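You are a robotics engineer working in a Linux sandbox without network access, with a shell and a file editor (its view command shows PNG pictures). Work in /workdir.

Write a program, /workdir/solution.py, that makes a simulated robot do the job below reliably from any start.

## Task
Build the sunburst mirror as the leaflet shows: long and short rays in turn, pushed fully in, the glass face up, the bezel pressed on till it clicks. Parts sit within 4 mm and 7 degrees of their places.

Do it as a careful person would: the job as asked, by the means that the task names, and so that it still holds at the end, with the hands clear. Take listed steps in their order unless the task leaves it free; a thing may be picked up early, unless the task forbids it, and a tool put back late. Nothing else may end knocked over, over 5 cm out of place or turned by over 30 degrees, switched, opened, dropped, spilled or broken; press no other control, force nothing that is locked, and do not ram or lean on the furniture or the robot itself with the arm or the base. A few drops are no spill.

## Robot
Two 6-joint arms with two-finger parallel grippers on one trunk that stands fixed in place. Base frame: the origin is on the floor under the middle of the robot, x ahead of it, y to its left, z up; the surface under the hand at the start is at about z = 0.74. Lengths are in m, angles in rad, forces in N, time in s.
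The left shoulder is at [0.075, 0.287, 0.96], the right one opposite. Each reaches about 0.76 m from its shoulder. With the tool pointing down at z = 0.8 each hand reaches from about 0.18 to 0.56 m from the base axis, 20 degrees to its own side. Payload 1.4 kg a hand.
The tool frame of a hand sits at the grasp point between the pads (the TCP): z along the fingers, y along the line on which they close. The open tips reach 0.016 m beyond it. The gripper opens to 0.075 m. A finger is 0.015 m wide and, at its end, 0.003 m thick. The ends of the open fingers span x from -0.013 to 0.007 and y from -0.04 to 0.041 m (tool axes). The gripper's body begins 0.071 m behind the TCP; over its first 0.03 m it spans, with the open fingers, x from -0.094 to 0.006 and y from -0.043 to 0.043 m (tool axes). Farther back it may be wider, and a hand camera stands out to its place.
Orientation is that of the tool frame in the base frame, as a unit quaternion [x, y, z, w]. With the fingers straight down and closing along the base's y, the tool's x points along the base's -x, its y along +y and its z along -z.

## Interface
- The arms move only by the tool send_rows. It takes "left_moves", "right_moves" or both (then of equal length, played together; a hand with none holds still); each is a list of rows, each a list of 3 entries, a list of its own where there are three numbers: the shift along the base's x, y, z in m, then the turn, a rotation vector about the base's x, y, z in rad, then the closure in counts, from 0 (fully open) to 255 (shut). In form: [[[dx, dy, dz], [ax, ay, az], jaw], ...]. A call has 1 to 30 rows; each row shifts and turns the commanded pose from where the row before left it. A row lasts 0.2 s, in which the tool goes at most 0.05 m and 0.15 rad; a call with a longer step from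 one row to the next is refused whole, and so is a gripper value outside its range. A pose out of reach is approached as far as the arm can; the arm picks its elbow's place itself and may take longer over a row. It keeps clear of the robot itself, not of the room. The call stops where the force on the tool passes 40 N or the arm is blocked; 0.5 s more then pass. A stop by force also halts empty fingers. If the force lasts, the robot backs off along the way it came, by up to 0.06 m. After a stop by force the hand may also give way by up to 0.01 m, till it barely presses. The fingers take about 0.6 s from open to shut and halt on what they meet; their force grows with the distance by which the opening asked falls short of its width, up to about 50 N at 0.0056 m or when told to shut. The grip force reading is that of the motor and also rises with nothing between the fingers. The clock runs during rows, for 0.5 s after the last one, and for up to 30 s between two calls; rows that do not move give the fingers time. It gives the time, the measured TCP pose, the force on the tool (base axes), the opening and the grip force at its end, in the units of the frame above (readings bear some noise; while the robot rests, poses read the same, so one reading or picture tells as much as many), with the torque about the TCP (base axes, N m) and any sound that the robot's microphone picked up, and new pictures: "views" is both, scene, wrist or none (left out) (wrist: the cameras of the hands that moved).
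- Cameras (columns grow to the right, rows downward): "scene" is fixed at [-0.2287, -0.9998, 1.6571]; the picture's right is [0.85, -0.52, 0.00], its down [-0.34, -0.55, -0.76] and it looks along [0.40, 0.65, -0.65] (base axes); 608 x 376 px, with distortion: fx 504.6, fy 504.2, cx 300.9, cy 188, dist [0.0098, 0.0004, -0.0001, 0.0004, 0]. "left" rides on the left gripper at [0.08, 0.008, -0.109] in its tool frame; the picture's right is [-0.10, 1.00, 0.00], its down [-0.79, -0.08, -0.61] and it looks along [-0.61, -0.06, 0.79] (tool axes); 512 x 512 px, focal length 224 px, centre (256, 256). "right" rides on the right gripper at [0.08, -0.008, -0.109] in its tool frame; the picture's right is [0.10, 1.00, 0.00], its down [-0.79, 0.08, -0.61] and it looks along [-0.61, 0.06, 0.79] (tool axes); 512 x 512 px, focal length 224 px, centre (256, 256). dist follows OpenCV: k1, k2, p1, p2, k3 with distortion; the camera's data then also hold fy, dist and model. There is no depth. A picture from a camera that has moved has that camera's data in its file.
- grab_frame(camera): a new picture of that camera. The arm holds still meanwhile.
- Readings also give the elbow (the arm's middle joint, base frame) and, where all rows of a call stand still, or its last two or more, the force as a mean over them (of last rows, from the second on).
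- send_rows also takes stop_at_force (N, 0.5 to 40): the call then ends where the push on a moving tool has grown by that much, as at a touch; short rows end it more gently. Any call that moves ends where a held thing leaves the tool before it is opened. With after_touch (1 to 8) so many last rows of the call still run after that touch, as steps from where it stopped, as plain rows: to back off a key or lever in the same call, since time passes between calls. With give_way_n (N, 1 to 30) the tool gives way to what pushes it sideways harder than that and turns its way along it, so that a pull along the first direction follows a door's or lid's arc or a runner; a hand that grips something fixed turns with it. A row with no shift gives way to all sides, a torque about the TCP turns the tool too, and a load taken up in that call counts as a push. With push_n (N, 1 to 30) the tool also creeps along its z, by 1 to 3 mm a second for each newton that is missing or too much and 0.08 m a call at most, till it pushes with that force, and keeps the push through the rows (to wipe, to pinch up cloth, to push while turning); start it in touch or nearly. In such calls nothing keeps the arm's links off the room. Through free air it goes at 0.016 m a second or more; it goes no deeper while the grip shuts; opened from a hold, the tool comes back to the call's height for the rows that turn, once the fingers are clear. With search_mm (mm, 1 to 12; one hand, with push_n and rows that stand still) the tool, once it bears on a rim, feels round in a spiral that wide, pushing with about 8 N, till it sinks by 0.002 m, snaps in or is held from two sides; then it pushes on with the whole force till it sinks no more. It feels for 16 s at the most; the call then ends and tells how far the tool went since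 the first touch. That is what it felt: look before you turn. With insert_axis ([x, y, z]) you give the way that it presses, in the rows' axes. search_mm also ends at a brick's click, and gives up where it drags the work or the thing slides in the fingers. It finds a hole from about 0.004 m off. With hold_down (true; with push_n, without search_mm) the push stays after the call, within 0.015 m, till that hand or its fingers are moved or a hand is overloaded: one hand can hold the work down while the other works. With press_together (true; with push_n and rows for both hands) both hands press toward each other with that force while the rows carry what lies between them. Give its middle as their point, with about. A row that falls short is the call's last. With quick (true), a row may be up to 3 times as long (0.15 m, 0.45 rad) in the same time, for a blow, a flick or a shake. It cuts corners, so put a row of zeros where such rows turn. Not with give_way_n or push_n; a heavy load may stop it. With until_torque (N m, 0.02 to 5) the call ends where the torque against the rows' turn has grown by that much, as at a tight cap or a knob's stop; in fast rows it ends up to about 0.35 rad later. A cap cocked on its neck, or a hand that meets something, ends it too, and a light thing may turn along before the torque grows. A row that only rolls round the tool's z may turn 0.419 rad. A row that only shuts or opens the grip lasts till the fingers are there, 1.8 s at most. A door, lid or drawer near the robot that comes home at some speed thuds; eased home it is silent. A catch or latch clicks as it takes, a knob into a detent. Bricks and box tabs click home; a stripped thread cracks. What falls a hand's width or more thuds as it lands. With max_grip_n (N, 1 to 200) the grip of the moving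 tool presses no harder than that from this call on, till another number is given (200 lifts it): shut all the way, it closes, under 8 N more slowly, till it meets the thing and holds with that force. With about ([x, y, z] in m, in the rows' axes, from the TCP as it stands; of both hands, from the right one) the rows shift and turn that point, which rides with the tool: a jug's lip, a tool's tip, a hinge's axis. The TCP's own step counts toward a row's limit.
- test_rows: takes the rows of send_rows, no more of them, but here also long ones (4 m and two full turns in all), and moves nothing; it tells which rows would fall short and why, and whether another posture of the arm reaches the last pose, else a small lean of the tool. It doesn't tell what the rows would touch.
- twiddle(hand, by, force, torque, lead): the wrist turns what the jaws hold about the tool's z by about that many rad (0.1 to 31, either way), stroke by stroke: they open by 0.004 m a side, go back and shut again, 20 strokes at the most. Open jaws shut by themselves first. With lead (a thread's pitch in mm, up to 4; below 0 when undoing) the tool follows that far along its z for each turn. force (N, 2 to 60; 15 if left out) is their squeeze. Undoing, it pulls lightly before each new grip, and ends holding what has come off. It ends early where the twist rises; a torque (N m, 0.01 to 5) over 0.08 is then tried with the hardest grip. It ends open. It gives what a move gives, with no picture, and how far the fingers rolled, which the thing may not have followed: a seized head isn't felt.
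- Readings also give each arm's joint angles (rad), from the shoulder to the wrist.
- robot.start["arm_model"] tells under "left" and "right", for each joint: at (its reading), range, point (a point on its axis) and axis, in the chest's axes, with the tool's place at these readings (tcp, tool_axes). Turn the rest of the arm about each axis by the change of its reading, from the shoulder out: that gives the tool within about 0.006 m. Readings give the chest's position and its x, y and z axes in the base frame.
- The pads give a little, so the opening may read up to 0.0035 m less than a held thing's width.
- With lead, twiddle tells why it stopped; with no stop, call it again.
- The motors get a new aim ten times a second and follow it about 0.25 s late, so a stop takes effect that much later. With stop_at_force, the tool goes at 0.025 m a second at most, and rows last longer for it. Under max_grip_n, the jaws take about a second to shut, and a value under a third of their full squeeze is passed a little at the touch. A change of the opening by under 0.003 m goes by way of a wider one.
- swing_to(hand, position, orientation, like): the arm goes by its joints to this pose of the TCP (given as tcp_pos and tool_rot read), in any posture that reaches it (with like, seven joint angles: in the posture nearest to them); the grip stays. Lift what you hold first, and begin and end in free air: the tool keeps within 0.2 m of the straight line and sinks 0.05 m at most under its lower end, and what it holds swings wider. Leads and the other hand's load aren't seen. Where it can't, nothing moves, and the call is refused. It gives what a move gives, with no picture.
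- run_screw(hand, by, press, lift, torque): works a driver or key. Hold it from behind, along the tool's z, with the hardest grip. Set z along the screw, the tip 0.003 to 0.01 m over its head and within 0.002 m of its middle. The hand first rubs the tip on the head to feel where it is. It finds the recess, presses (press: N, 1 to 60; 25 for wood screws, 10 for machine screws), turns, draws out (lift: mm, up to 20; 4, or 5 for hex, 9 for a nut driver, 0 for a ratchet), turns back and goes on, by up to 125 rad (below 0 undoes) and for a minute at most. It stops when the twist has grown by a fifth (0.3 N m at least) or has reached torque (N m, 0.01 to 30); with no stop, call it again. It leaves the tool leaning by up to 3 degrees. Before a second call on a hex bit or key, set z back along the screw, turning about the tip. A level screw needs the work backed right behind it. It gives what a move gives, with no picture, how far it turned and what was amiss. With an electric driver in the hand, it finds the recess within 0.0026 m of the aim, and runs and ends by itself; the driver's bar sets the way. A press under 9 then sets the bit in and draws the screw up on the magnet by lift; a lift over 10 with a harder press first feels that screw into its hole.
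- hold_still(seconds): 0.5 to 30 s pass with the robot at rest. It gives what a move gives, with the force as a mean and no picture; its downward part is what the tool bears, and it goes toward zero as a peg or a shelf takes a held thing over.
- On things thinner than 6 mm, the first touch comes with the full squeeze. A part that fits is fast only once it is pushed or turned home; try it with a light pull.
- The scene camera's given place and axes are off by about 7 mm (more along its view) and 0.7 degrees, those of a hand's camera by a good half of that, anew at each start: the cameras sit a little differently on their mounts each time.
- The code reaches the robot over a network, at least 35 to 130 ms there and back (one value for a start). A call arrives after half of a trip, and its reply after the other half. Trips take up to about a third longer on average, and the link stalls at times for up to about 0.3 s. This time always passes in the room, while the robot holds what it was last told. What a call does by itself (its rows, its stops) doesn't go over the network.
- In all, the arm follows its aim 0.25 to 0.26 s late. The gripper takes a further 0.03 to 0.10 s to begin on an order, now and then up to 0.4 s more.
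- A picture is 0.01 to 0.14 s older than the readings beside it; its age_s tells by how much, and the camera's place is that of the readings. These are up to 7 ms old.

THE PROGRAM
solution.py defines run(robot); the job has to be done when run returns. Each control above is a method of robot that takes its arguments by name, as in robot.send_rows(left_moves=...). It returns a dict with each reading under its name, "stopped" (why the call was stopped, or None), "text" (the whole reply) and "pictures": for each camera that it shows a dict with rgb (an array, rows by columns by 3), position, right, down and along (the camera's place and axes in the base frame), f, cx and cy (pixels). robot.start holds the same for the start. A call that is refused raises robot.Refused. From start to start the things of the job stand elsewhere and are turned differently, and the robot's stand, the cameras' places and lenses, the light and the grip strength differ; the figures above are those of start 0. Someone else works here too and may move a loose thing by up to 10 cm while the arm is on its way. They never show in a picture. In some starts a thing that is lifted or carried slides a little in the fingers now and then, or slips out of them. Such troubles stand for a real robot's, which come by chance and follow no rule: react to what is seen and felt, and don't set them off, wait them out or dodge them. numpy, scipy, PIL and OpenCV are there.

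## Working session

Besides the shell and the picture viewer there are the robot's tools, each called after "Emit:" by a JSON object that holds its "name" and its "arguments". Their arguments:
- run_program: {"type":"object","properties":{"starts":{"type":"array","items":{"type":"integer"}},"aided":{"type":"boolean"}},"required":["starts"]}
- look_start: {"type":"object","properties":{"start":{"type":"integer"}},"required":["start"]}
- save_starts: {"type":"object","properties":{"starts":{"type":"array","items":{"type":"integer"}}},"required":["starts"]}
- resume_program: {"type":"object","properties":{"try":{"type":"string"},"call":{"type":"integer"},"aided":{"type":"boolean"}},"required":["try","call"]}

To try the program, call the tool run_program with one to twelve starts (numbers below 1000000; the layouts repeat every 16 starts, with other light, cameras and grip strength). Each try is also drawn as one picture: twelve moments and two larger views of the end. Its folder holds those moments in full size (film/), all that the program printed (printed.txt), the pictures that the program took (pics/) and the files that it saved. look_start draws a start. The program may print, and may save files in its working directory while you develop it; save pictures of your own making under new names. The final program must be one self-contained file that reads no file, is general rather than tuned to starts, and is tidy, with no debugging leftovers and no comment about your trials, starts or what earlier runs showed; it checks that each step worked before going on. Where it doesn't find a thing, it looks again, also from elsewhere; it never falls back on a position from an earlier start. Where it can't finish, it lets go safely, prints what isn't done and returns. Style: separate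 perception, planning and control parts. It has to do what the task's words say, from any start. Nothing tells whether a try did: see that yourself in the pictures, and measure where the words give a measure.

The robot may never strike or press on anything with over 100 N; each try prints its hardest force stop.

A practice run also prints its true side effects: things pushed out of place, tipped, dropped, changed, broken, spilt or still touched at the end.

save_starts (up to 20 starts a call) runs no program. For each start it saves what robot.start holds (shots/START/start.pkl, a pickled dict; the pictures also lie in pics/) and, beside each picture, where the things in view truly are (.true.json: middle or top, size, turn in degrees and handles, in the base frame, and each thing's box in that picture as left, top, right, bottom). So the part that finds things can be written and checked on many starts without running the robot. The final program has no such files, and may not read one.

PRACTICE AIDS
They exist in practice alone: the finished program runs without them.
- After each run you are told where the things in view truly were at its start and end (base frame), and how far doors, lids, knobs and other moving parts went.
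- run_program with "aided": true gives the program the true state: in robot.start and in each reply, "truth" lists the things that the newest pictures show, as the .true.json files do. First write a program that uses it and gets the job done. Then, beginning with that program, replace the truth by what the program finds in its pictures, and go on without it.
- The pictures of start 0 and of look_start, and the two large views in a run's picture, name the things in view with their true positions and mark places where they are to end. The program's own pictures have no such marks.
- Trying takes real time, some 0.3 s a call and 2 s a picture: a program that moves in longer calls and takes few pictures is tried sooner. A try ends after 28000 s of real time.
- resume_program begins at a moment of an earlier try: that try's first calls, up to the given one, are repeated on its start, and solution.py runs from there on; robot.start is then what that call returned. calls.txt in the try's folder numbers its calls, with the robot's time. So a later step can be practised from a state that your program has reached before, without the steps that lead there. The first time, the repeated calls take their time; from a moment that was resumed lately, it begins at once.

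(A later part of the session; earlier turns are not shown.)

Emit:
{"name": "run_program", "arguments": {"starts": [96,97,98,99,100,103,104,107,110,111], "aided": true}}

```text
start 96: the program ran to its end; ended at 1839 s after 900 calls; force stops 0; side effects: none; picture: runs/039_start96/film.png
truly, at the start (base frame, m): mirror hub middle [0.374, 0.16, 0.752], turned -14.0 degrees; long gold ray middle [0.571, 0.092, 0.746], turned -98.0 degrees; short teal ray middle [0.444, 0.03, 0.746], turned 65.0 degrees; long gold ray middle [0.544, -0.121, 0.746], turned -114.0 degrees; short teal ray middle [0.46, -0.28, 0.746], turned -21.0 degrees; long gold ray middle [0.358, -0.133, 0.746], turned -138.0 degrees; short teal ray middle [0.471, -0.086, 0.746], turned 113.0 degrees; long gold ray middle [0.347, 0.318, 0.746], turned -159.0 degrees; short teal ray middle [0.334, -0.025, 0.746], turned 10.0 degrees; long gold ray middle [0.515, 0.107, 0.746], turned 71.0 degrees; short teal ray middle [0.299, -0.299, 0.746], turned 12.0 degrees; long gold ray middle [0.517, 0.325, 0.746], turned 172.0 degrees; short teal ray middle [0.461, -0.394, 0.746], turned -38.0 degrees; round mirror middle [0.427, 0.41, 0.747], turned -8.0 degrees; gold bezel middle [0.331, -0.506, 0.752], turned -23.0 degrees; stopper pack middle [0.335, 0.51, 0.75], turned -95.0 degrees
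truly, at the end (base frame, m): mirror hub middle [0.387, 0.005, 0.752], turned -30.0 degrees; long gold ray middle [0.388, 0.099, 0.75], turned 89.0 degrees; short teal ray middle [0.469, 0.006, 0.75], turned 1.0 degrees; long gold ray middle [0.468, -0.041, 0.75], turned -31.0 degrees; short teal ray middle [0.348, 0.075, 0.75], turned 119.0 degrees; long gold ray middle [0.387, -0.087, 0.75], turned -92.0 degrees; short teal ray middle [0.302, 0.005, 0.75], turned -180.0 degrees; long gold ray middle [0.306, -0.041, 0.75], turned -151.0 degrees; short teal ray middle [0.347, -0.065, 0.75], turned -121.0 degrees; long gold ray middle [0.307, 0.053, 0.75], turned 148.0 degrees; short teal ray middle [0.428, 0.074, 0.75], turned 58.0 degrees; long gold ray middle [0.47, 0.052, 0.75], turned 29.0 degrees; short teal ray middle [0.427, -0.063, 0.75], turned -61.0 degrees; round mirror middle [0.387, 0.005, 0.769], turned -59.0 degrees; gold bezel middle [0.387, 0.005, 0.775], turned -19.0 degrees; stopper pack middle [0.335, 0.51, 0.75], turned -95.0 degrees
truly, parts that move: brown mailer right inner wall turns from 90 (shut) to 0 (open) degrees: -0 at the start, -0 to -0 on the way, -0 at the end; brown mailer right front ear turns from 90 (shut) to 0 (open) degrees: -0 at the start, -0 to -0 on the way, -0 at the end; brown mailer right wall top turns from 90 (shut) to 0 (open) degrees: -0 at the start, -0 to -0 on the way, -0 at the end
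Not done: checking that the rays are fully in.
real [1574.  301.] calls 900 failures 7

start 97: the program ran to its end; ended at 1723 s after 836 calls; force stops 0; side effects: none; picture: runs/039_start97/film.png
truly, at the start (base frame, m): mirror hub middle [0.365, 0.022, 0.752], turned 61.0 degrees; long gold ray middle [0.363, 0.47, 0.746], turned 130.0 degrees; short teal ray middle [0.436, -0.127, 0.746], turned 54.0 degrees; long gold ray middle [0.32, 0.217, 0.746], turned -87.0 degrees; short teal ray middle [0.379, -0.203, 0.746], turned -154.0 degrees; long gold ray middle [0.266, 0.256, 0.746], turned 87.0 degrees; short teal ray middle [0.326, -0.11, 0.746], turned 5.0 degrees; long gold ray middle [0.427, 0.575, 0.746], turned -153.0 degrees; short teal ray middle [0.286, -0.306, 0.746], turned 125.0 degrees; long gold ray middle [0.242, 0.101, 0.746], turned 97.0 degrees; short teal ray middle [0.25, -0.209, 0.746], turned -59.0 degrees; long gold ray middle [0.258, 0.453, 0.746], turned 68.0 degrees; short teal ray middle [0.506, 0.059, 0.746], turned -28.0 degrees; round mirror middle [0.465, 0.226, 0.747], turned -114.0 degrees; gold bezel middle [0.569, -0.325, 0.752], turned 33.0 degrees; leaflet middle [0.632, 0.099, 0.887], turned -91.0 degrees
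truly, at the end (base frame, m): mirror hub middle [0.367, 0.005, 0.752], turned 28.0 degrees; long gold ray middle [0.284, -0.039, 0.75], turned -152.0 degrees; short teal ray middle [0.329, 0.075, 0.75], turned 119.0 degrees; long gold ray middle [0.287, 0.054, 0.75], turned 148.0 degrees; short teal ray middle [0.325, -0.063, 0.75], turned -121.0 degrees; long gold ray middle [0.369, 0.099, 0.75], turned 88.0 degrees; short teal ray middle [0.286, 0.008, 0.75], turned 177.0 degrees; long gold ray middle [0.447, -0.043, 0.75], turned -30.0 degrees; short teal ray middle [0.404, -0.064, 0.75], turned -61.0 degrees; long gold ray middle [0.45, 0.05, 0.75], turned 28.0 degrees; short teal ray middle [0.408, 0.072, 0.75], turned 58.0 degrees; long gold ray middle [0.365, -0.088, 0.75], turned -90.0 degrees; short teal ray middle [0.447, 0.004, 0.75], turned 0.0 degrees; round mirror middle [0.366, 0.005, 0.769], turned -18.0 degrees; gold bezel middle [0.367, 0.005, 0.775], turned 101.0 degrees; oak table top middle [0.35, -0.55, 0.796], turned -90.0 degrees
The sunburst mirror is built.
real [1468.  312.] calls 836 failures 12

start 98: the program ran to its end; ended at 1916 s after 929 calls; force stops 0; side effects: none; picture: runs/039_start98/film.png
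truly, at the start (base frame, m): mirror hub middle [0.44, 0.08, 0.752], turned -90.0 degrees; long gold ray middle [0.37, 0.499, 0.746], turned -107.0 degrees; short teal ray middle [0.309, -0.199, 0.746], turned -107.0 degrees; long gold ray middle [0.291, 0.082, 0.746], turned -93.0 degrees; short teal ray middle [0.486, -0.064, 0.746], turned -39.0 degrees; long gold ray middle [0.423, 0.196, 0.746], turned 175.0 degrees; short teal ray middle [0.337, -0.108, 0.746], turned -80.0 degrees; long gold ray middle [0.489, 0.422, 0.746], turned -114.0 degrees; short teal ray middle [0.551, -0.171, 0.746], turned 146.0 degrees; long gold ray middle [0.5, 0.311, 0.746], turned 5.0 degrees; short teal ray middle [0.534, 0.116, 0.746], turned -92.0 degrees; long gold ray middle [0.557, -0.076, 0.746], turned -76.0 degrees; short teal ray middle [0.442, -0.206, 0.746], turned -129.0 degrees; round mirror middle [0.354, 0.303, 0.747], turned 21.0 degrees; gold bezel middle [0.606, -0.332, 0.752], turned -33.0 degrees; oak table top middle [0.4, -0.55, 0.796], turned -90.0 degrees
truly, at the end (base frame, m): mirror hub middle [0.371, 0.007, 0.752], turned 27.0 degrees; long gold ray middle [0.377, 0.1, 0.75], turned 87.0 degrees; short teal ray middle [0.292, 0.011, 0.75], turned 177.0 degrees; long gold ray middle [0.288, -0.035, 0.75], turned -154.0 degrees; short teal ray middle [0.45, 0.003, 0.75], turned -2.0 degrees; long gold ray middle [0.366, -0.086, 0.75], turned -93.0 degrees; short teal ray middle [0.414, 0.073, 0.75], turned 58.0 degrees; long gold ray middle [0.454, 0.05, 0.75], turned 29.0 degrees; short teal ray middle [0.407, -0.064, 0.75], turned -62.0 degrees; long gold ray middle [0.451, -0.044, 0.75], turned -31.0 degrees; short teal ray middle [0.327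, -0.06, 0.75], turned -124.0 degrees; long gold ray middle [0.293, 0.059, 0.75], turned 145.0 degrees; short teal ray middle [0.336, 0.078, 0.75], turned 116.0 degrees; round mirror middle [0.371, 0.007, 0.769], turned -28.0 degrees; gold bezel middle [0.371, 0.007, 0.775], turned -17.0 degrees; oak table top middle [0.4, -0.55, 0.796], turned -90.0 degrees
truly, parts that move: brown mailer right inner wall turns from 90 (shut) to 0 (open) degrees: -0 at the start, -0 to -0 on the way, -0 at the end
The sunburst mirror is built.
real [1613.  338.] calls 929 failures 16

start 99: the program ran to its end; ended at 1395 s after 704 calls; force stops 0; side effects: none; picture: runs/039_start99/film.png
truly, at the start (base frame, m): mirror hub middle [0.312, -0.063, 0.752], turned -25.0 degrees; long gold ray middle [0.266, 0.198, 0.746], turned -25.0 degrees; short teal ray middle [0.248, -0.241, 0.746], turned 68.0 degrees; long gold ray middle [0.404, 0.114, 0.746], turned -5.0 degrees; short teal ray middle [0.373, -0.344, 0.746], turned -7.0 degrees; long gold ray middle [0.42, 0.27, 0.746], turned 85.0 degrees; short teal ray middle [0.49, -0.111, 0.746], turned -26.0 degrees; long gold ray middle [0.491, 0.178, 0.746], turned -8.0 degrees; short teal ray middle [0.587, -0.268, 0.746], turned 56.0 degrees; long gold ray middle [0.371, 0.461, 0.746], turned 107.0 degrees; short teal ray middle [0.474, -0.367, 0.746], turned -38.0 degrees; long gold ray middle [0.285, 0.107, 0.746], turned -156.0 degrees; short teal ray middle [0.37, 0.166, 0.746], turned -176.0 degrees; round mirror middle [0.449, 0.041, 0.747], turned -71.0 degrees; gold bezel middle [0.429, -0.242, 0.752], turned -83.0 degrees; oak table top middle [0.35, -0.6, 0.796], turned -90.0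 degrees
truly, at the end (base frame, m): mirror hub middle [0.363, 0.003, 0.752], turned -31.0 degrees; long gold ray middle [0.282, 0.053, 0.75], turned 148.0 degrees; short teal ray middle [0.323, -0.065, 0.75], turned -121.0 degrees; long gold ray middle [0.366, 0.099, 0.75], turned 88.0 degrees; short teal ray middle [0.284, 0.004, 0.75], turned 179.0 degrees; long gold ray middle [0.447, 0.049, 0.75], turned 28.0 degrees; short teal ray middle [0.324, 0.073, 0.75], turned 120.0 degrees; long gold ray middle [0.282, -0.042, 0.75], turned -151.0 degrees; short teal ray middle [0.428, -0.242, 0.758], turned -3.0 degrees; long gold ray middle [0.444, -0.045, 0.75], turned -30.0 degrees; short teal ray middle [0.404, 0.071, 0.75], turned 58.0 degrees; long gold ray middle [0.362, -0.09, 0.75], turned -91.0 degrees; short teal ray middle [0.442, 0.002, 0.75], turned 0.0 degrees; round mirror middle [0.319, -0.198, 0.747], turned -131.0 degrees; gold bezel middle [0.429, -0.241, 0.752], turned -82.0 degrees; stopper pack middle [0.285, 0.56, 0.75], turned -95.0 degrees
truly, parts that move: brown mailer right inner wall turns from 90 (shut) to 0 (open) degrees: -0 at the start, -0 to -0 on the way, -0 at the end; brown mailer right lid wing turns from 90 (shut) to 0 (open) degrees: 0 at the start, 0 to 0 on the way, 0 at the end
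Stopped: the short ray is not where it was.
Not done: fitting 1 of the rays; checking that the rays are fully in; laying the mirror in; pressing the bezel on.
real [1186.  268.] calls 704 failures 18

start 100: the program ran to its end; ended at 1204 s after 604 calls; force stops 0; side effects: sb ray12 is still touched; picture: runs/039_start100/film.png
truly, at the start (base frame, m): mirror hub middle [0.475, 0.134, 0.752], turned -1.0 degrees; long gold ray middle [0.378, 0.235, 0.746], turned 93.0 degrees; short teal ray middle [0.459, -0.001, 0.746], turned -27.0 degrees; long gold ray middle [0.469, 0.469, 0.746], turned -37.0 degrees; short teal ray middle [0.585, -0.223, 0.746], turned 90.0 degrees; long gold ray middle [0.317, 0.301, 0.746], turned -84.0 degrees; short teal ray middle [0.532, -0.154, 0.746], turned 129.0 degrees; long gold ray middle [0.337, 0.051, 0.746], turned -26.0 degrees; short teal ray middle [0.562, -0.01, 0.746], turned 69.0 degrees; long gold ray middle [0.518, 0.316, 0.746], turned 100.0 degrees; short teal ray middle [0.309, -0.045, 0.746], turned -79.0 degrees; long gold ray middle [0.572, 0.293, 0.746], turned 105.0 degrees; short teal ray middle [0.322, -0.39, 0.746], turned -20.0 degrees; round mirror middle [0.348, 0.459, 0.747], turned 129.0 degrees; gold bezel middle [0.393, -0.266, 0.752], turned 102.0 degrees; leaflet middle [0.676, 0.022, 0.887], turned -89.0 degrees
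truly, at the end (base frame, m): mirror hub middle [0.373, 0.005, 0.752], turned -33.0 degrees; long gold ray middle [0.296, 0.056, 0.75], turned 146.0 degrees; short teal ray middle [0.452, 0.001, 0.75], turned -3.0 degrees; long gold ray middle [0.379, 0.098, 0.75], turned 87.0 degrees; short teal ray middle [0.585, -0.223, 0.746], turned 90.0 degrees; long gold ray middle [0.452, -0.046, 0.75], turned -32.0 degrees; short teal ray middle [0.417, 0.071, 0.75], turned 56.0 degrees; long gold ray middle [0.458, 0.048, 0.75], turned 27.0 degrees; short teal ray middle [0.294, 0.009, 0.75], turned 178.0 degrees; long gold ray middle [0.366, -0.089, 0.75], turned -95.0 degrees; short teal ray middle [0.338, 0.075, 0.75], turned 117.0 degrees; long gold ray middle [0.291, -0.038, 0.75], turned -152.0 degrees; short teal ray middle [0.252, -0.354, 0.912], turned 0.0 degrees; round mirror middle [0.348, 0.459, 0.747], turned 129.0 degrees; gold bezel middle [0.393, -0.266, 0.752], turned 102.0 degrees; stopper pack middle [0.335, 0.56, 0.75], turned -95.0 degrees
truly, parts that move: brown mailer right inner wall turns from 90 (shut) to 0 (open) degrees: -0 at the start, -0 to -0 on the way, -0 at the end
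Stopped: an arm cannot reach [0.424, -0.068, 0.754].
Not done: fitting 2 of the rays; checking that the rays are fully in; laying the mirror in; pressing the bezel on.
real [998. 262.] calls 604 failures 28

start 103: the program ran to its end; ended at 1908 s after 932 calls; force stops 0; side effects: none; picture: runs/039_start103/film.png
truly, at the start (base frame, m): mirror hub middle [0.481, -0.029, 0.752], turned 180.0 degrees; long gold ray middle [0.367, 0.013, 0.746], turned 103.0 degrees; short teal ray middle [0.297, -0.078, 0.746], turned 177.0 degrees; long gold ray middle [0.292, 0.0, 0.746], turned -81.0 degrees; short teal ray middle [0.311, -0.24, 0.746], turned -19.0 degrees; long gold ray middle [0.382, 0.213, 0.746], turned -179.0 degrees; short teal ray middle [0.256, -0.407, 0.746], turned -58.0 degrees; long gold ray middle [0.334, 0.355, 0.746], turned -159.0 degrees; short teal ray middle [0.454, -0.156, 0.746], turned -2.0 degrees; long gold ray middle [0.455, 0.084, 0.746], turned -14.0 degrees; short teal ray middle [0.333, -0.296, 0.746], turned -11.0 degrees; long gold ray middle [0.504, 0.159, 0.746], turned -37.0 degrees; short teal ray middle [0.467, -0.323, 0.746], turned 114.0 degrees; round mirror middle [0.46, 0.349, 0.747], turned 73.0 degrees; gold bezel middle [0.465, -0.513, 0.752], turned 124.0 degrees; stopper pack middle [0.285, 0.46, 0.75], turned -95.0 degrees
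truly, at the end (base frame, m): mirror hub middle [0.385, -0.001, 0.752], turned 149.0 degrees; long gold ray middle [0.385, -0.095, 0.75], turned -89.0 degrees; short teal ray middle [0.3, 0.0, 0.75], turned 178.0 degrees; long gold ray middle [0.305, 0.045, 0.75], turned 151.0 degrees; short teal ray middle [0.345, -0.07, 0.75], turned -119.0 degrees; long gold ray middle [0.388, 0.094, 0.75], turned 88.0 degrees; short teal ray middle [0.424, -0.071, 0.75], turned -60.0 degrees; long gold ray middle [0.465, -0.05, 0.75], turned -31.0 degrees; short teal ray middle [0.427, 0.067, 0.75], turned 58.0 degrees; long gold ray middle [0.304, -0.048, 0.75], turned -149.0 degrees; short teal ray middle [0.346, 0.068, 0.75], turned 121.0 degrees; long gold ray middle [0.467, 0.043, 0.75], turned 28.0 degrees; short teal ray middle [0.465, -0.003, 0.75], turned -2.0 degrees; round mirror middle [0.385, -0.002, 0.769], turned -79.0 degrees; gold bezel middle [0.385, -0.001, 0.775], turned -175.0 degrees; stopper pack middle [0.285, 0.46, 0.75], turned -95.0 degrees
truly, parts that move: brown mailer right inner wall turns from 90 (shut) to 0 (open) degrees: -0 at the start, -0 to -0 on the way, -0 at the end
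Not done: checking that the rays are fully in.
real [1665.  313.] calls 932 failures 9

start 104: the program ran to its end; ended at 2017 s after 963 calls; force stops 0; side effects: none; picture: runs/039_start104/film.png
truly, at the start (base frame, m): mirror hub middle [0.37, -0.005, 0.752], turned -88.0 degrees; long gold ray middle [0.494, 0.269, 0.746], turned -157.0 degrees; short teal ray middle [0.507, -0.026, 0.746], turned 127.0 degrees; long gold ray middle [0.358, 0.521, 0.746], turned 176.0 degrees; short teal ray middle [0.392, -0.133, 0.746], turned 11.0 degrees; long gold ray middle [0.541, 0.076, 0.746], turned -119.0 degrees; short teal ray middle [0.307, 0.186, 0.746], turned -154.0 degrees; long gold ray middle [0.491, 0.153, 0.746], turned 5.0 degrees; short teal ray middle [0.457, -0.21, 0.746], turned -176.0 degrees; long gold ray middle [0.486, 0.45, 0.746], turned 7.0 degrees; short teal ray middle [0.579, -0.274, 0.746], turned 14.0 degrees; long gold ray middle [0.357, 0.28, 0.746], turned 17.0 degrees; short teal ray middle [0.532, -0.119, 0.746], turned -144.0 degrees; round mirror middle [0.355, 0.42, 0.747], turned -180.0 degrees; gold bezel middle [0.367, -0.407, 0.752], turned 118.0 degrees; oak table top middle [0.4, -0.55, 0.796], turned -90.0 degrees
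truly, at the end (base frame, m): mirror hub middle [0.372, 0.005, 0.752], turned 87.0 degrees; long gold ray middle [0.451, -0.047, 0.75], turned -34.0 degrees; short teal ray middle [0.335, 0.076, 0.75], turned 119.0 degrees; long gold ray middle [0.376, 0.1, 0.75], turned 87.0 degrees; short teal ray middle [0.415, 0.072, 0.75], turned 57.0 degrees; long gold ray middle [0.293, 0.055, 0.75], turned 148.0 degrees; short teal ray middle [0.293, 0.008, 0.75], turned 179.0 degrees; long gold ray middle [0.368, -0.089, 0.75], turned -91.0 degrees; short teal ray middle [0.451, 0.001, 0.75], turned -3.0 degrees; long gold ray middle [0.456, 0.048, 0.75], turned 27.0 degrees; short teal ray middle [0.408, -0.065, 0.75], turned -63.0 degrees; long gold ray middle [0.288, -0.037, 0.75], turned -153.0 degrees; short teal ray middle [0.329, -0.062, 0.75], turned -122.0 degrees; round mirror middle [0.372, 0.004, 0.769], turned 132.0 degrees; gold bezel middle [0.372, 0.005, 0.775], turned 145.0 degrees; oak table top middle [0.4, -0.55, 0.796], turned -90.0 degrees
truly, parts that move: brown mailer right inner wall turns from 90 (shut) to 0 (open) degrees: -0 at the start, -0 to -0 on the way, -0 at the end
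The sunburst mirror is built.
real [1732.  342.] calls 963 failures 10

start 107: the program ran to its end; ended at 1699 s after 825 calls; force stops 0; side effects: none; picture: runs/039_start107/film.png
truly, at the start (base frame, m): mirror hub middle [0.39, -0.02, 0.752], turned -90.0 degrees; long gold ray middle [0.437, 0.288, 0.746], turned -176.0 degrees; short teal ray middle [0.505, -0.172, 0.746], turned 83.0 degrees; long gold ray middle [0.266, 0.07, 0.746], turned -48.0 degrees; short teal ray middle [0.408, -0.136, 0.746], turned -29.0 degrees; long gold ray middle [0.439, 0.405, 0.746], turned 67.0 degrees; short teal ray middle [0.407, -0.26, 0.746], turned -170.0 degrees; long gold ray middle [0.421, 0.074, 0.746], turned 6.0 degrees; short teal ray middle [0.354, -0.193, 0.746], turned -178.0 degrees; long gold ray middle [0.459, 0.16, 0.746], turned -23.0 degrees; short teal ray middle [0.242, -0.456, 0.746], turned 154.0 degrees; long gold ray middle [0.531, 0.31, 0.746], turned 78.0 degrees; short teal ray middle [0.26, -0.221, 0.746], turned -66.0 degrees; round mirror middle [0.322, 0.369, 0.747], turned 120.0 degrees; gold bezel middle [0.454, -0.407, 0.752], turned 146.0 degrees; stopper pack middle [0.285, 0.51, 0.75], turned -95.0 degrees
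truly, at the end (base frame, m): mirror hub middle [0.35, 0.003, 0.752], turned -92.0 degrees; long gold ray middle [0.346, -0.09, 0.75], turned -93.0 degrees; short teal ray middle [0.309, -0.065, 0.75], turned -120.0 degrees; long gold ray middle [0.433, 0.048, 0.75], turned 28.0 degrees; short teal ray middle [0.392, 0.071, 0.75], turned 58.0 degrees; long gold ray middle [0.271, 0.053, 0.75], turned 147.0 degrees; short teal ray middle [0.312, 0.073, 0.75], turned 120.0 degrees; long gold ray middle [0.352, 0.097, 0.75], turned 90.0 degrees; short teal ray middle [0.429, 0.001, 0.75], turned -2.0 degrees; long gold ray middle [0.43, -0.046, 0.75], turned -32.0 degrees; short teal ray middle [0.388, -0.066, 0.75], turned -60.0 degrees; long gold ray middle [0.268, -0.041, 0.75], turned -152.0 degrees; short teal ray middle [0.27, 0.005, 0.75], turned 179.0 degrees; round mirror middle [0.35, 0.003, 0.769], turned 67.0 degrees; gold bezel middle [0.35, 0.003, 0.775], turned -151.0 degrees; stopper pack middle [0.285, 0.51, 0.75], turned -95.0 degrees
truly, parts that move: brown mailer right lid wing turns from 90 (shut) to 0 (open) degrees: 0 at the start, 0 to 0 on the way, 0 at the end; brown mailer right front ear turns from 90 (shut) to 0 (open) degrees: -0 at the start, -0 to -0 on the way, -0 at the end
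The sunburst mirror is built.
real [1492.  322.] calls 825 failures 8

start 110: the program ran to its end; ended at 1765 s after 878 calls; force stops 1, the hardest at 40 N; side effects: none; picture: runs/039_start110/film.png
truly, at the start (base frame, m): mirror hub middle [0.479, -0.146, 0.752], turned 179.0 degrees; long gold ray middle [0.306, 0.248, 0.746], turned -119.0 degrees; short teal ray middle [0.309, -0.348, 0.746], turned -10.0 degrees; long gold ray middle [0.234, 0.325, 0.746], turned -107.0 degrees; short teal ray middle [0.46, -0.28, 0.746], turned 135.0 degrees; long gold ray middle [0.398, 0.479, 0.746], turned -15.0 degrees; short teal ray middle [0.343, -0.196, 0.746], turned 27.0 degrees; long gold ray middle [0.332, 0.029, 0.746], turned 157.0 degrees; short teal ray middle [0.577, -0.31, 0.746], turned 64.0 degrees; long gold ray middle [0.45, 0.025, 0.746], turned -43.0 degrees; short teal ray middle [0.448, -0.417, 0.746], turned 29.0 degrees; long gold ray middle [0.465, 0.129, 0.746], turned 145.0 degrees; short teal ray middle [0.245, -0.436, 0.746], turned -21.0 degrees; round mirror middle [0.371, 0.371, 0.747], turned 127.0 degrees; gold bezel middle [0.337, -0.07, 0.752], turned -99.0 degrees; stopper pack middle [0.285, 0.51, 0.75], turned -95.0 degrees
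truly, at the end (base frame, m): mirror hub middle [0.364, 0.001, 0.752], turned -31.0 degrees; long gold ray middle [0.362, -0.093, 0.75], turned -92.0 degrees; short teal ray middle [0.326, 0.07, 0.75], turned 118.0 degrees; long gold ray middle [0.364, 0.095, 0.75], turned 90.0 degrees; short teal ray middle [0.404, 0.068, 0.75], turned 59.0 degrees; long gold ray middle [0.285, 0.048, 0.75], turned 149.0 degrees; short teal ray middle [0.444, -0.001, 0.75], turned -2.0 degrees; long gold ray middle [0.283, -0.045, 0.75], turned -150.0 degrees; short teal ray middle [0.323, -0.067, 0.75], turned -123.0 degrees; long gold ray middle [0.445, 0.048, 0.75], turned 31.0 degrees; short teal ray middle [0.284, 0.003, 0.75], turned 177.0 degrees; long gold ray middle [0.445, -0.047, 0.75], turned -30.0 degrees; short teal ray middle [0.402, -0.068, 0.75], turned -61.0 degrees; round mirror middle [0.364, 0.0, 0.769], turned 81.0 degrees; gold bezel middle [0.364, 0.001, 0.775], turned -116.0 degrees; stopper pack middle [0.285, 0.51, 0.75], turned -95.0 degrees
The sunburst mirror is built.
real [1541.  300.] calls 878 failures 13

start 111: the program ran to its end; ended at 1757 s after 865 calls; force stops 0; side effects: none; picture: runs/039_start111/film.png
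truly, at the start (base frame, m): mirror hub middle [0.503, 0.073, 0.752], turned -73.0 degrees; long gold ray middle [0.395, 0.387, 0.746], turned -123.0 degrees; short teal ray middle [0.366, -0.26, 0.746], turned -178.0 degrees; long gold ray middle [0.347, 0.276, 0.746], turned 31.0 degrees; short teal ray middle [0.419, -0.177, 0.746], turned 138.0 degrees; long gold ray middle [0.457, 0.528, 0.746], turned -166.0 degrees; short teal ray middle [0.557, -0.073, 0.746], turned 43.0 degrees; long gold ray middle [0.633, 0.229, 0.746], turned -96.0 degrees; short teal ray middle [0.335, -0.107, 0.746], turned 85.0 degrees; long gold ray middle [0.436, 0.19, 0.746], turned -2.0 degrees; short teal ray middle [0.338, 0.096, 0.746], turned 153.0 degrees; long gold ray middle [0.626, 0.108, 0.746], turned -113.0 degrees; short teal ray middle [0.482, -0.362, 0.746], turned 173.0 degrees; round mirror middle [0.543, 0.422, 0.747], turned 81.0 degrees; gold bezel middle [0.52, -0.211, 0.752], turned -84.0 degrees; oak table top middle [0.45, -0.55, 0.796], turned -90.0 degrees
truly, at the end (base frame, m): mirror hub middle [0.411, -0.002, 0.752], turned -34.0 degrees; long gold ray middle [0.495, 0.038, 0.75], turned 25.0 degrees; short teal ray middle [0.331, 0.003, 0.75], turned 177.0 degrees; long gold ray middle [0.333, 0.05, 0.75], turned 147.0 degrees; short teal ray middle [0.366, -0.067, 0.75], turned -126.0 degrees; long gold ray middle [0.488, -0.055, 0.75], turned -34.0 degrees; short teal ray middle [0.377, 0.069, 0.75], turned 116.0 degrees; long gold ray middle [0.404, -0.095, 0.75], turned -94.0 degrees; short teal ray middle [0.456, 0.063, 0.75], turned 55.0 degrees; long gold ray middle [0.418, 0.092, 0.75], turned 86.0 degrees; short teal ray middle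 [0.49, -0.008, 0.75], turned -3.0 degrees; long gold ray middle [0.326, -0.042, 0.75], turned -155.0 degrees; short teal ray middle [0.445, -0.073, 0.75], turned -66.0 degrees; round mirror middle [0.412, -0.002, 0.769], turned -32.0 degrees; gold bezel middle [0.411, -0.002, 0.775], turned -10.0 degrees; oak table top middle [0.45, -0.55, 0.796], turned -90.0 degrees
truly, parts that move: brown mailer right inner wall turns from 90 (shut) to 0 (open) degrees: -0 at the start, -0 to -0 on the way, -0 at the end
The sunburst mirror is built.
real [1561.  301.] calls 865 failures 8
```

```bash
cd /workdir; ls; wc -l src/*.py; dev/f 039 30
```

```text
dev
pics
runs
shots
solution.py
src
start0
  179 src/p0_base.py
  744 src/p1_perception.py
  348 src/p2_planning.py
  154 src/p3_control.py
  522 src/p4_job.py
 1947 total
== 039_start100 enter 10 miss 0 reseat 0 around 4
80 long ray gone w=50.0|364 INJECT drop short@[462 46]/66 on long@[445 51]/32|368 short ray is not in the fingers w=0.0|488 INJECT drop short@[364 -80]/-62 on long@[360 -91]/-92|492 short ray is not in the fingers w=0.0|497 short ray gone w=50.0|501 short ray gone w=50.0|505 short ray gone w=50.0|509 short ray gone w=50.0|513 short ray gone w=50.0|517 short ray gone w=50.0|521 short ray gone w=50.0|525 short ray gone w=50.0|529 short ray gone w=50.0|541 short ray gone w=50.0|545 short ray gone w=50.0|549 short ray gone w=50.0|553 short ray gone w=50.0|565 short ray gone w=50.0|569 short ray gone w=50.0|581 short ray gone w=50.0|585 short ray gone w=50.0|589 short ray gone w=50.0|602 short ray is not in the fingers w=10.8|602 an arm cannot reach [0.424, -0.068, 0.754] w=10.8|602 an arm cannot reach [0.424, -0.068, 0.754] w=10.8|602 an arm cannot reach [0.424, -0.068, 0.754] w=10.8|602 an arm cannot reach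 [0.424, -0.068, 0.754] w=10.8|602 an arm cannot reach [0.424, -0.068, 0.754] w=10.8|602 an arm cannot reach [0.424, -0.068, 0.754] w=10.8
== 039_start103 enter 12 miss 0 reseat 13 around 0
36 short ray is not in the fingers w=0.0|331 INJECT drop short@[378 11]/82 on hub@[360 -2]/32|335 short ray is not in the fingers w=0.0|468 INJECT drop short@[455 -50]/-36 on long@[438 -49]/-32|472 short ray is not in the fingers w=0.0|480 short ray is not in the fingers w=11.1|497 INJECT drop short@[441 -48]/-31 on long@[439 -49]/-33|501 short ray is not in the fingers w=0.0|506 short ray gone w=49.8|530 hub has moved w=15.9|774 INJECT drop mirror@[373 43]/-126 on short@[412 68]/56|778 mirror is not in the fingers w=0.0|822 INJECT drop bezel@[383 -98]/46 on long@[363 -88]/-93|826 bezel is not in the fingers w=0.0|866 HEARD snap
== 039_start104 enter 13 miss 3 reseat 8 around 2
50 INJECT drop long@[491 268]/6 on long@[494 278]/-156|54 long ray is not in the fingers w=0.0|99 INJECT drop long@[481 211]/27 on long@[506 211]/-10|103 long ray is not in the fingers w=0.0|111 long ray is not in the fingers w=11.2|234 long ray is not in the fingers w=11.2|287 INJECT drop long@[442 315]/98 on long@[444 334]/-6|291 long ray is not in the fingers w=0.0|414 INJECT drop short@[466 -38]/-69 on long@[454 -48]/-28|418 short ray is not in the fingers w=0.0|450 INJECT drop short@[448 67]/30 on long@[449 50]/33|454 short ray is not in the fingers w=0.0|720 INJECT drop mirror@[356 278]/-21 on long@[376 103]/86|724 mirror is not in the fingers w=0.0|775 STOPPED stopped in row 13 (right hand): the held thing left the to|776 right arm stopped: stopped in row 13 (right hand): the held thing |860 bezel does not click w=74.9|905 HEARD snap
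== 039_start107 enter 12 miss 0 reseat 2 around 1
96 INJECT drop long@[449 193]/41 on long@[465 197]/-24|100 long ray is not in the fingers w=0.0|192 INJECT drop long@[447 249]/1 on long@[447 289]/-176|196 long ray is not in the fingers w=0.0|395 INJECT drop short@[348 -75]/-63 on long@[355 -95]/-91|399 short ray is not in the fingers w=0.0|421 INJECT drop short@[362 -85]/-40 on long@[358 -95]/-91|425 short ray is not in the fingers w=0.0|572 INJECT drop short@[421 -59]/-4 on long@[440 -51]/-31|576 short ray is not in the fingers w=0.0|704 mirror gone w=74.5|715 INJECT drop mirror@[342 219]/-23 on long@[359 94]/90|719 mirror is not in the fingers w=0.0|773 INJECT drop bezel@[398 -164]/34 on long@[355 -89]/-92|777 bezel is not in the fingers w=0.0|813 HEARD snap
== 039_start110 enter 12 miss 0 reseat 3 around 1
41 INJECT drop long@[437 88]/169 on long@[441 28]/-43|45 long ray is not in the fingers w=0.0|71 INJECT drop long@[446 180]/-7 on long@[444 201]/168|75 long ray is not in the fingers w=0.0|136 INJECT drop long@[306 236]/142 on long@[298 257]/-119|140 long ray is not in the fingers w=0.0|560 short ray is not in the fingers w=12.2|575 INJECT drop short@[343 -96]/-49 on long@[349 -93]/-92|579 short ray is not in the fingers w=0.0|589 short ray is not in the fingers w=11.1|602 STOPPED stopped in row 1 (right hand): the force on the tool passe|603 right arm stopped: stopped in row 1 (right hand): the force on the|613 short ray is not in the fingers w=11.2|628 short ray is not in the fingers w=10.9|643 INJECT drop short@[349 -67]/-38 on long@[353 -90]/-91|647 short ray is not in the fingers w=0.0|669 INJECT drop short@[334 -103]/-58 on long@[354 -91]/-91|673 short ray is not in the fingers w=0.0|773 INJECT drop mirror@[360 260]/-18 on long@[354 99]/90|777 mirror is not in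 the fingers w=0.0|823 INJECT drop bezel@[349 -45]/-12 on short@[314 -65]/-123|827 bezel is not in the fingers w=0.0|867 HEARD snap
== 039_start111 enter 13 miss 3 reseat 1 around 0
38 INJECT drop short@[354 -256]/158 on short@[356 -263]/-177|42 short ray is not in the fingers w=0.0|96 long ray gone w=50.0|175 INJECT drop long@[341 203]/143 on short@[322 196]/-122|179 long ray is not in the fingers w=0.0|189 long ray is not in the fingers w=11.0|205 INJECT drop long@[597 126]/-49 on long@[616 111]/-112|210 long ray is not in the fingers w=0.0|235 INJECT drop long@[407 184]/30 on long@[402 208]/16|239 long ray is not in the fingers w=0.0|734 INJECT drop bezel@[454 -149]/11 on short@[433 -73]/-65|738 bezel is not in the fingers w=0.0|822 bezel does not click w=75.0|855 HEARD snap
== 039_start96 enter 12 miss 0 reseat 11 around 0
52 INJECT drop long@[314 -265]/-177 on short@[287 -304]/12|56 long ray is not in the fingers w=0.0|116 INJECT drop long@[449 -198]/-102 on short@[453 -199]/23|120 long ray is not in the fingers w=0.0|254 INJECT drop long@[455 69]/26 on long@[456 -0]/2|258 long ray is not in the fingers w=0.0|445 INJECT drop short@[383 -103]/-44 on long@[367 -95]/-89|449 short ray is not in the fingers w=0.0|730 INJECT drop mirror@[370 30]/-53 on hub@[372 3]/-33|734 mirror is not in the fingers w=0.0|781 INJECT drop bezel@[358 -120]/22 on long@[367 -87]/-93|785 bezel is not in the fingers w=0.0|822 HEARD snap|877 short ray is not in the fingers w=0.0
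== 039_start97 enter 12 miss 0 reseat 2 around 0
39 INJECT drop short@[458 233]/24 on mirror@[466 223]/0|43 short ray is not in the fingers w=0.0|100 INJECT drop long@[470 192]/20 on mirror@[468 221]/0|104 long ray is not in the fingers w=0.0|159 INJECT drop long@[432 196]/72 on mirror@[466 222]/0|163 long ray is not in the fingers w=0.0|185 INJECT drop long@[441 35]/65 on long@[454 2]/2|189 long ray is not in the fingers w=0.0|198 long ray is not in the fingers w=10.9|389 short ray gone w=49.9|393 short ray gone w=49.9|414 INJECT drop short@[459 216]/30 on mirror@[464 221]/0|418 short ray is not in the fingers w=0.0|467 INJECT drop short@[366 -75]/-100 on long@[365 -95]/-88|471 short ray is not in the fingers w=0.0|726 mirror gone w=75.0|735 INJECT drop mirror@[395 77]/37 on short@[403 68]/58|739 mirror is not in the fingers w=0.0|787 INJECT drop bezel@[489 -195]/34 on short@[398 -67]/-62|791 bezel is not in the fingers w=0.0|821 HEARD snap
== 039_start98 enter 12 miss 0 reseat 5 around 7
51 INJECT drop short@[292 -188]/-105 on short@[302 -205]/-108|55 short ray is not in the fingers w=0.0|88 INJECT drop long@[497 140]/110 on short@[528 113]/-92|92 long ray is not in the fingers w=0.0|249 INJECT drop long@[378 280]/40 on mirror@[351 301]/0|253 long ray is not in the fingers w=0.0|314 INJECT drop long@[447 -21]/-67 on long@[455 -1]/-2|318 long ray is not in the fingers w=0.0|329 long ray gone w=49.9|340 long ray gone w=49.9|354 long ray gone w=49.9|364 long ray gone w=49.9|374 long ray has moved w=49.9|382 long ray is not in the fingers w=10.9|515 INJECT drop short@[361 -87]/-101 on long@[360 -88]/-92|519 short ray is not in the fingers w=0.0|541 INJECT drop short@[354 -93]/-108 on long@[361 -86]/-92|545 short ray is not in the fingers w=0.0|550 short ray gone w=49.9|558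 short ray is not in the fingers w=10.9|775 INJECT drop mirror@[355 193]/-21 on long@[370 94]/87|779 mirror is not in the fingers w=0.0|834 INJECT drop bezel@[434 -106]/-19 on short@[400 -69]/-62|838 bezel is not in the fingers w=0.0|879 HEARD snap
== 039_start99 enter 11 miss 0 reseat 0 around 7
58 long ray gone w=49.9|337 INJECT drop short@[352 95]/84 on long@[359 93]/92|341 short ray is not in the fingers w=0.0|349 short ray is not in the fingers w=11.2|454 INJECT drop short@[432 -235]/-0 on bezel@[420 -244]/0|458 short ray is not in the fingers w=0.0|465 short ray gone w=49.9|472 short ray is not in the fingers w=13.0|555 INJECT drop short@[436 -230]/-6 on bezel@[422 -245]/0|559 short ray is not in the fingers w=0.0|594 short ray is not in the fingers w=10.9|634 short ray gone w=49.6|647 short ray gone w=49.9|651 short ray gone w=49.9|661 short ray gone w=49.9|665 short ray gone w=49.9|675 short ray gone w=49.9|679 short ray gone w=49.9|689 short ray gone w=49.9|693 short ray gone w=49.9|703 short ray gone w=49.9
```

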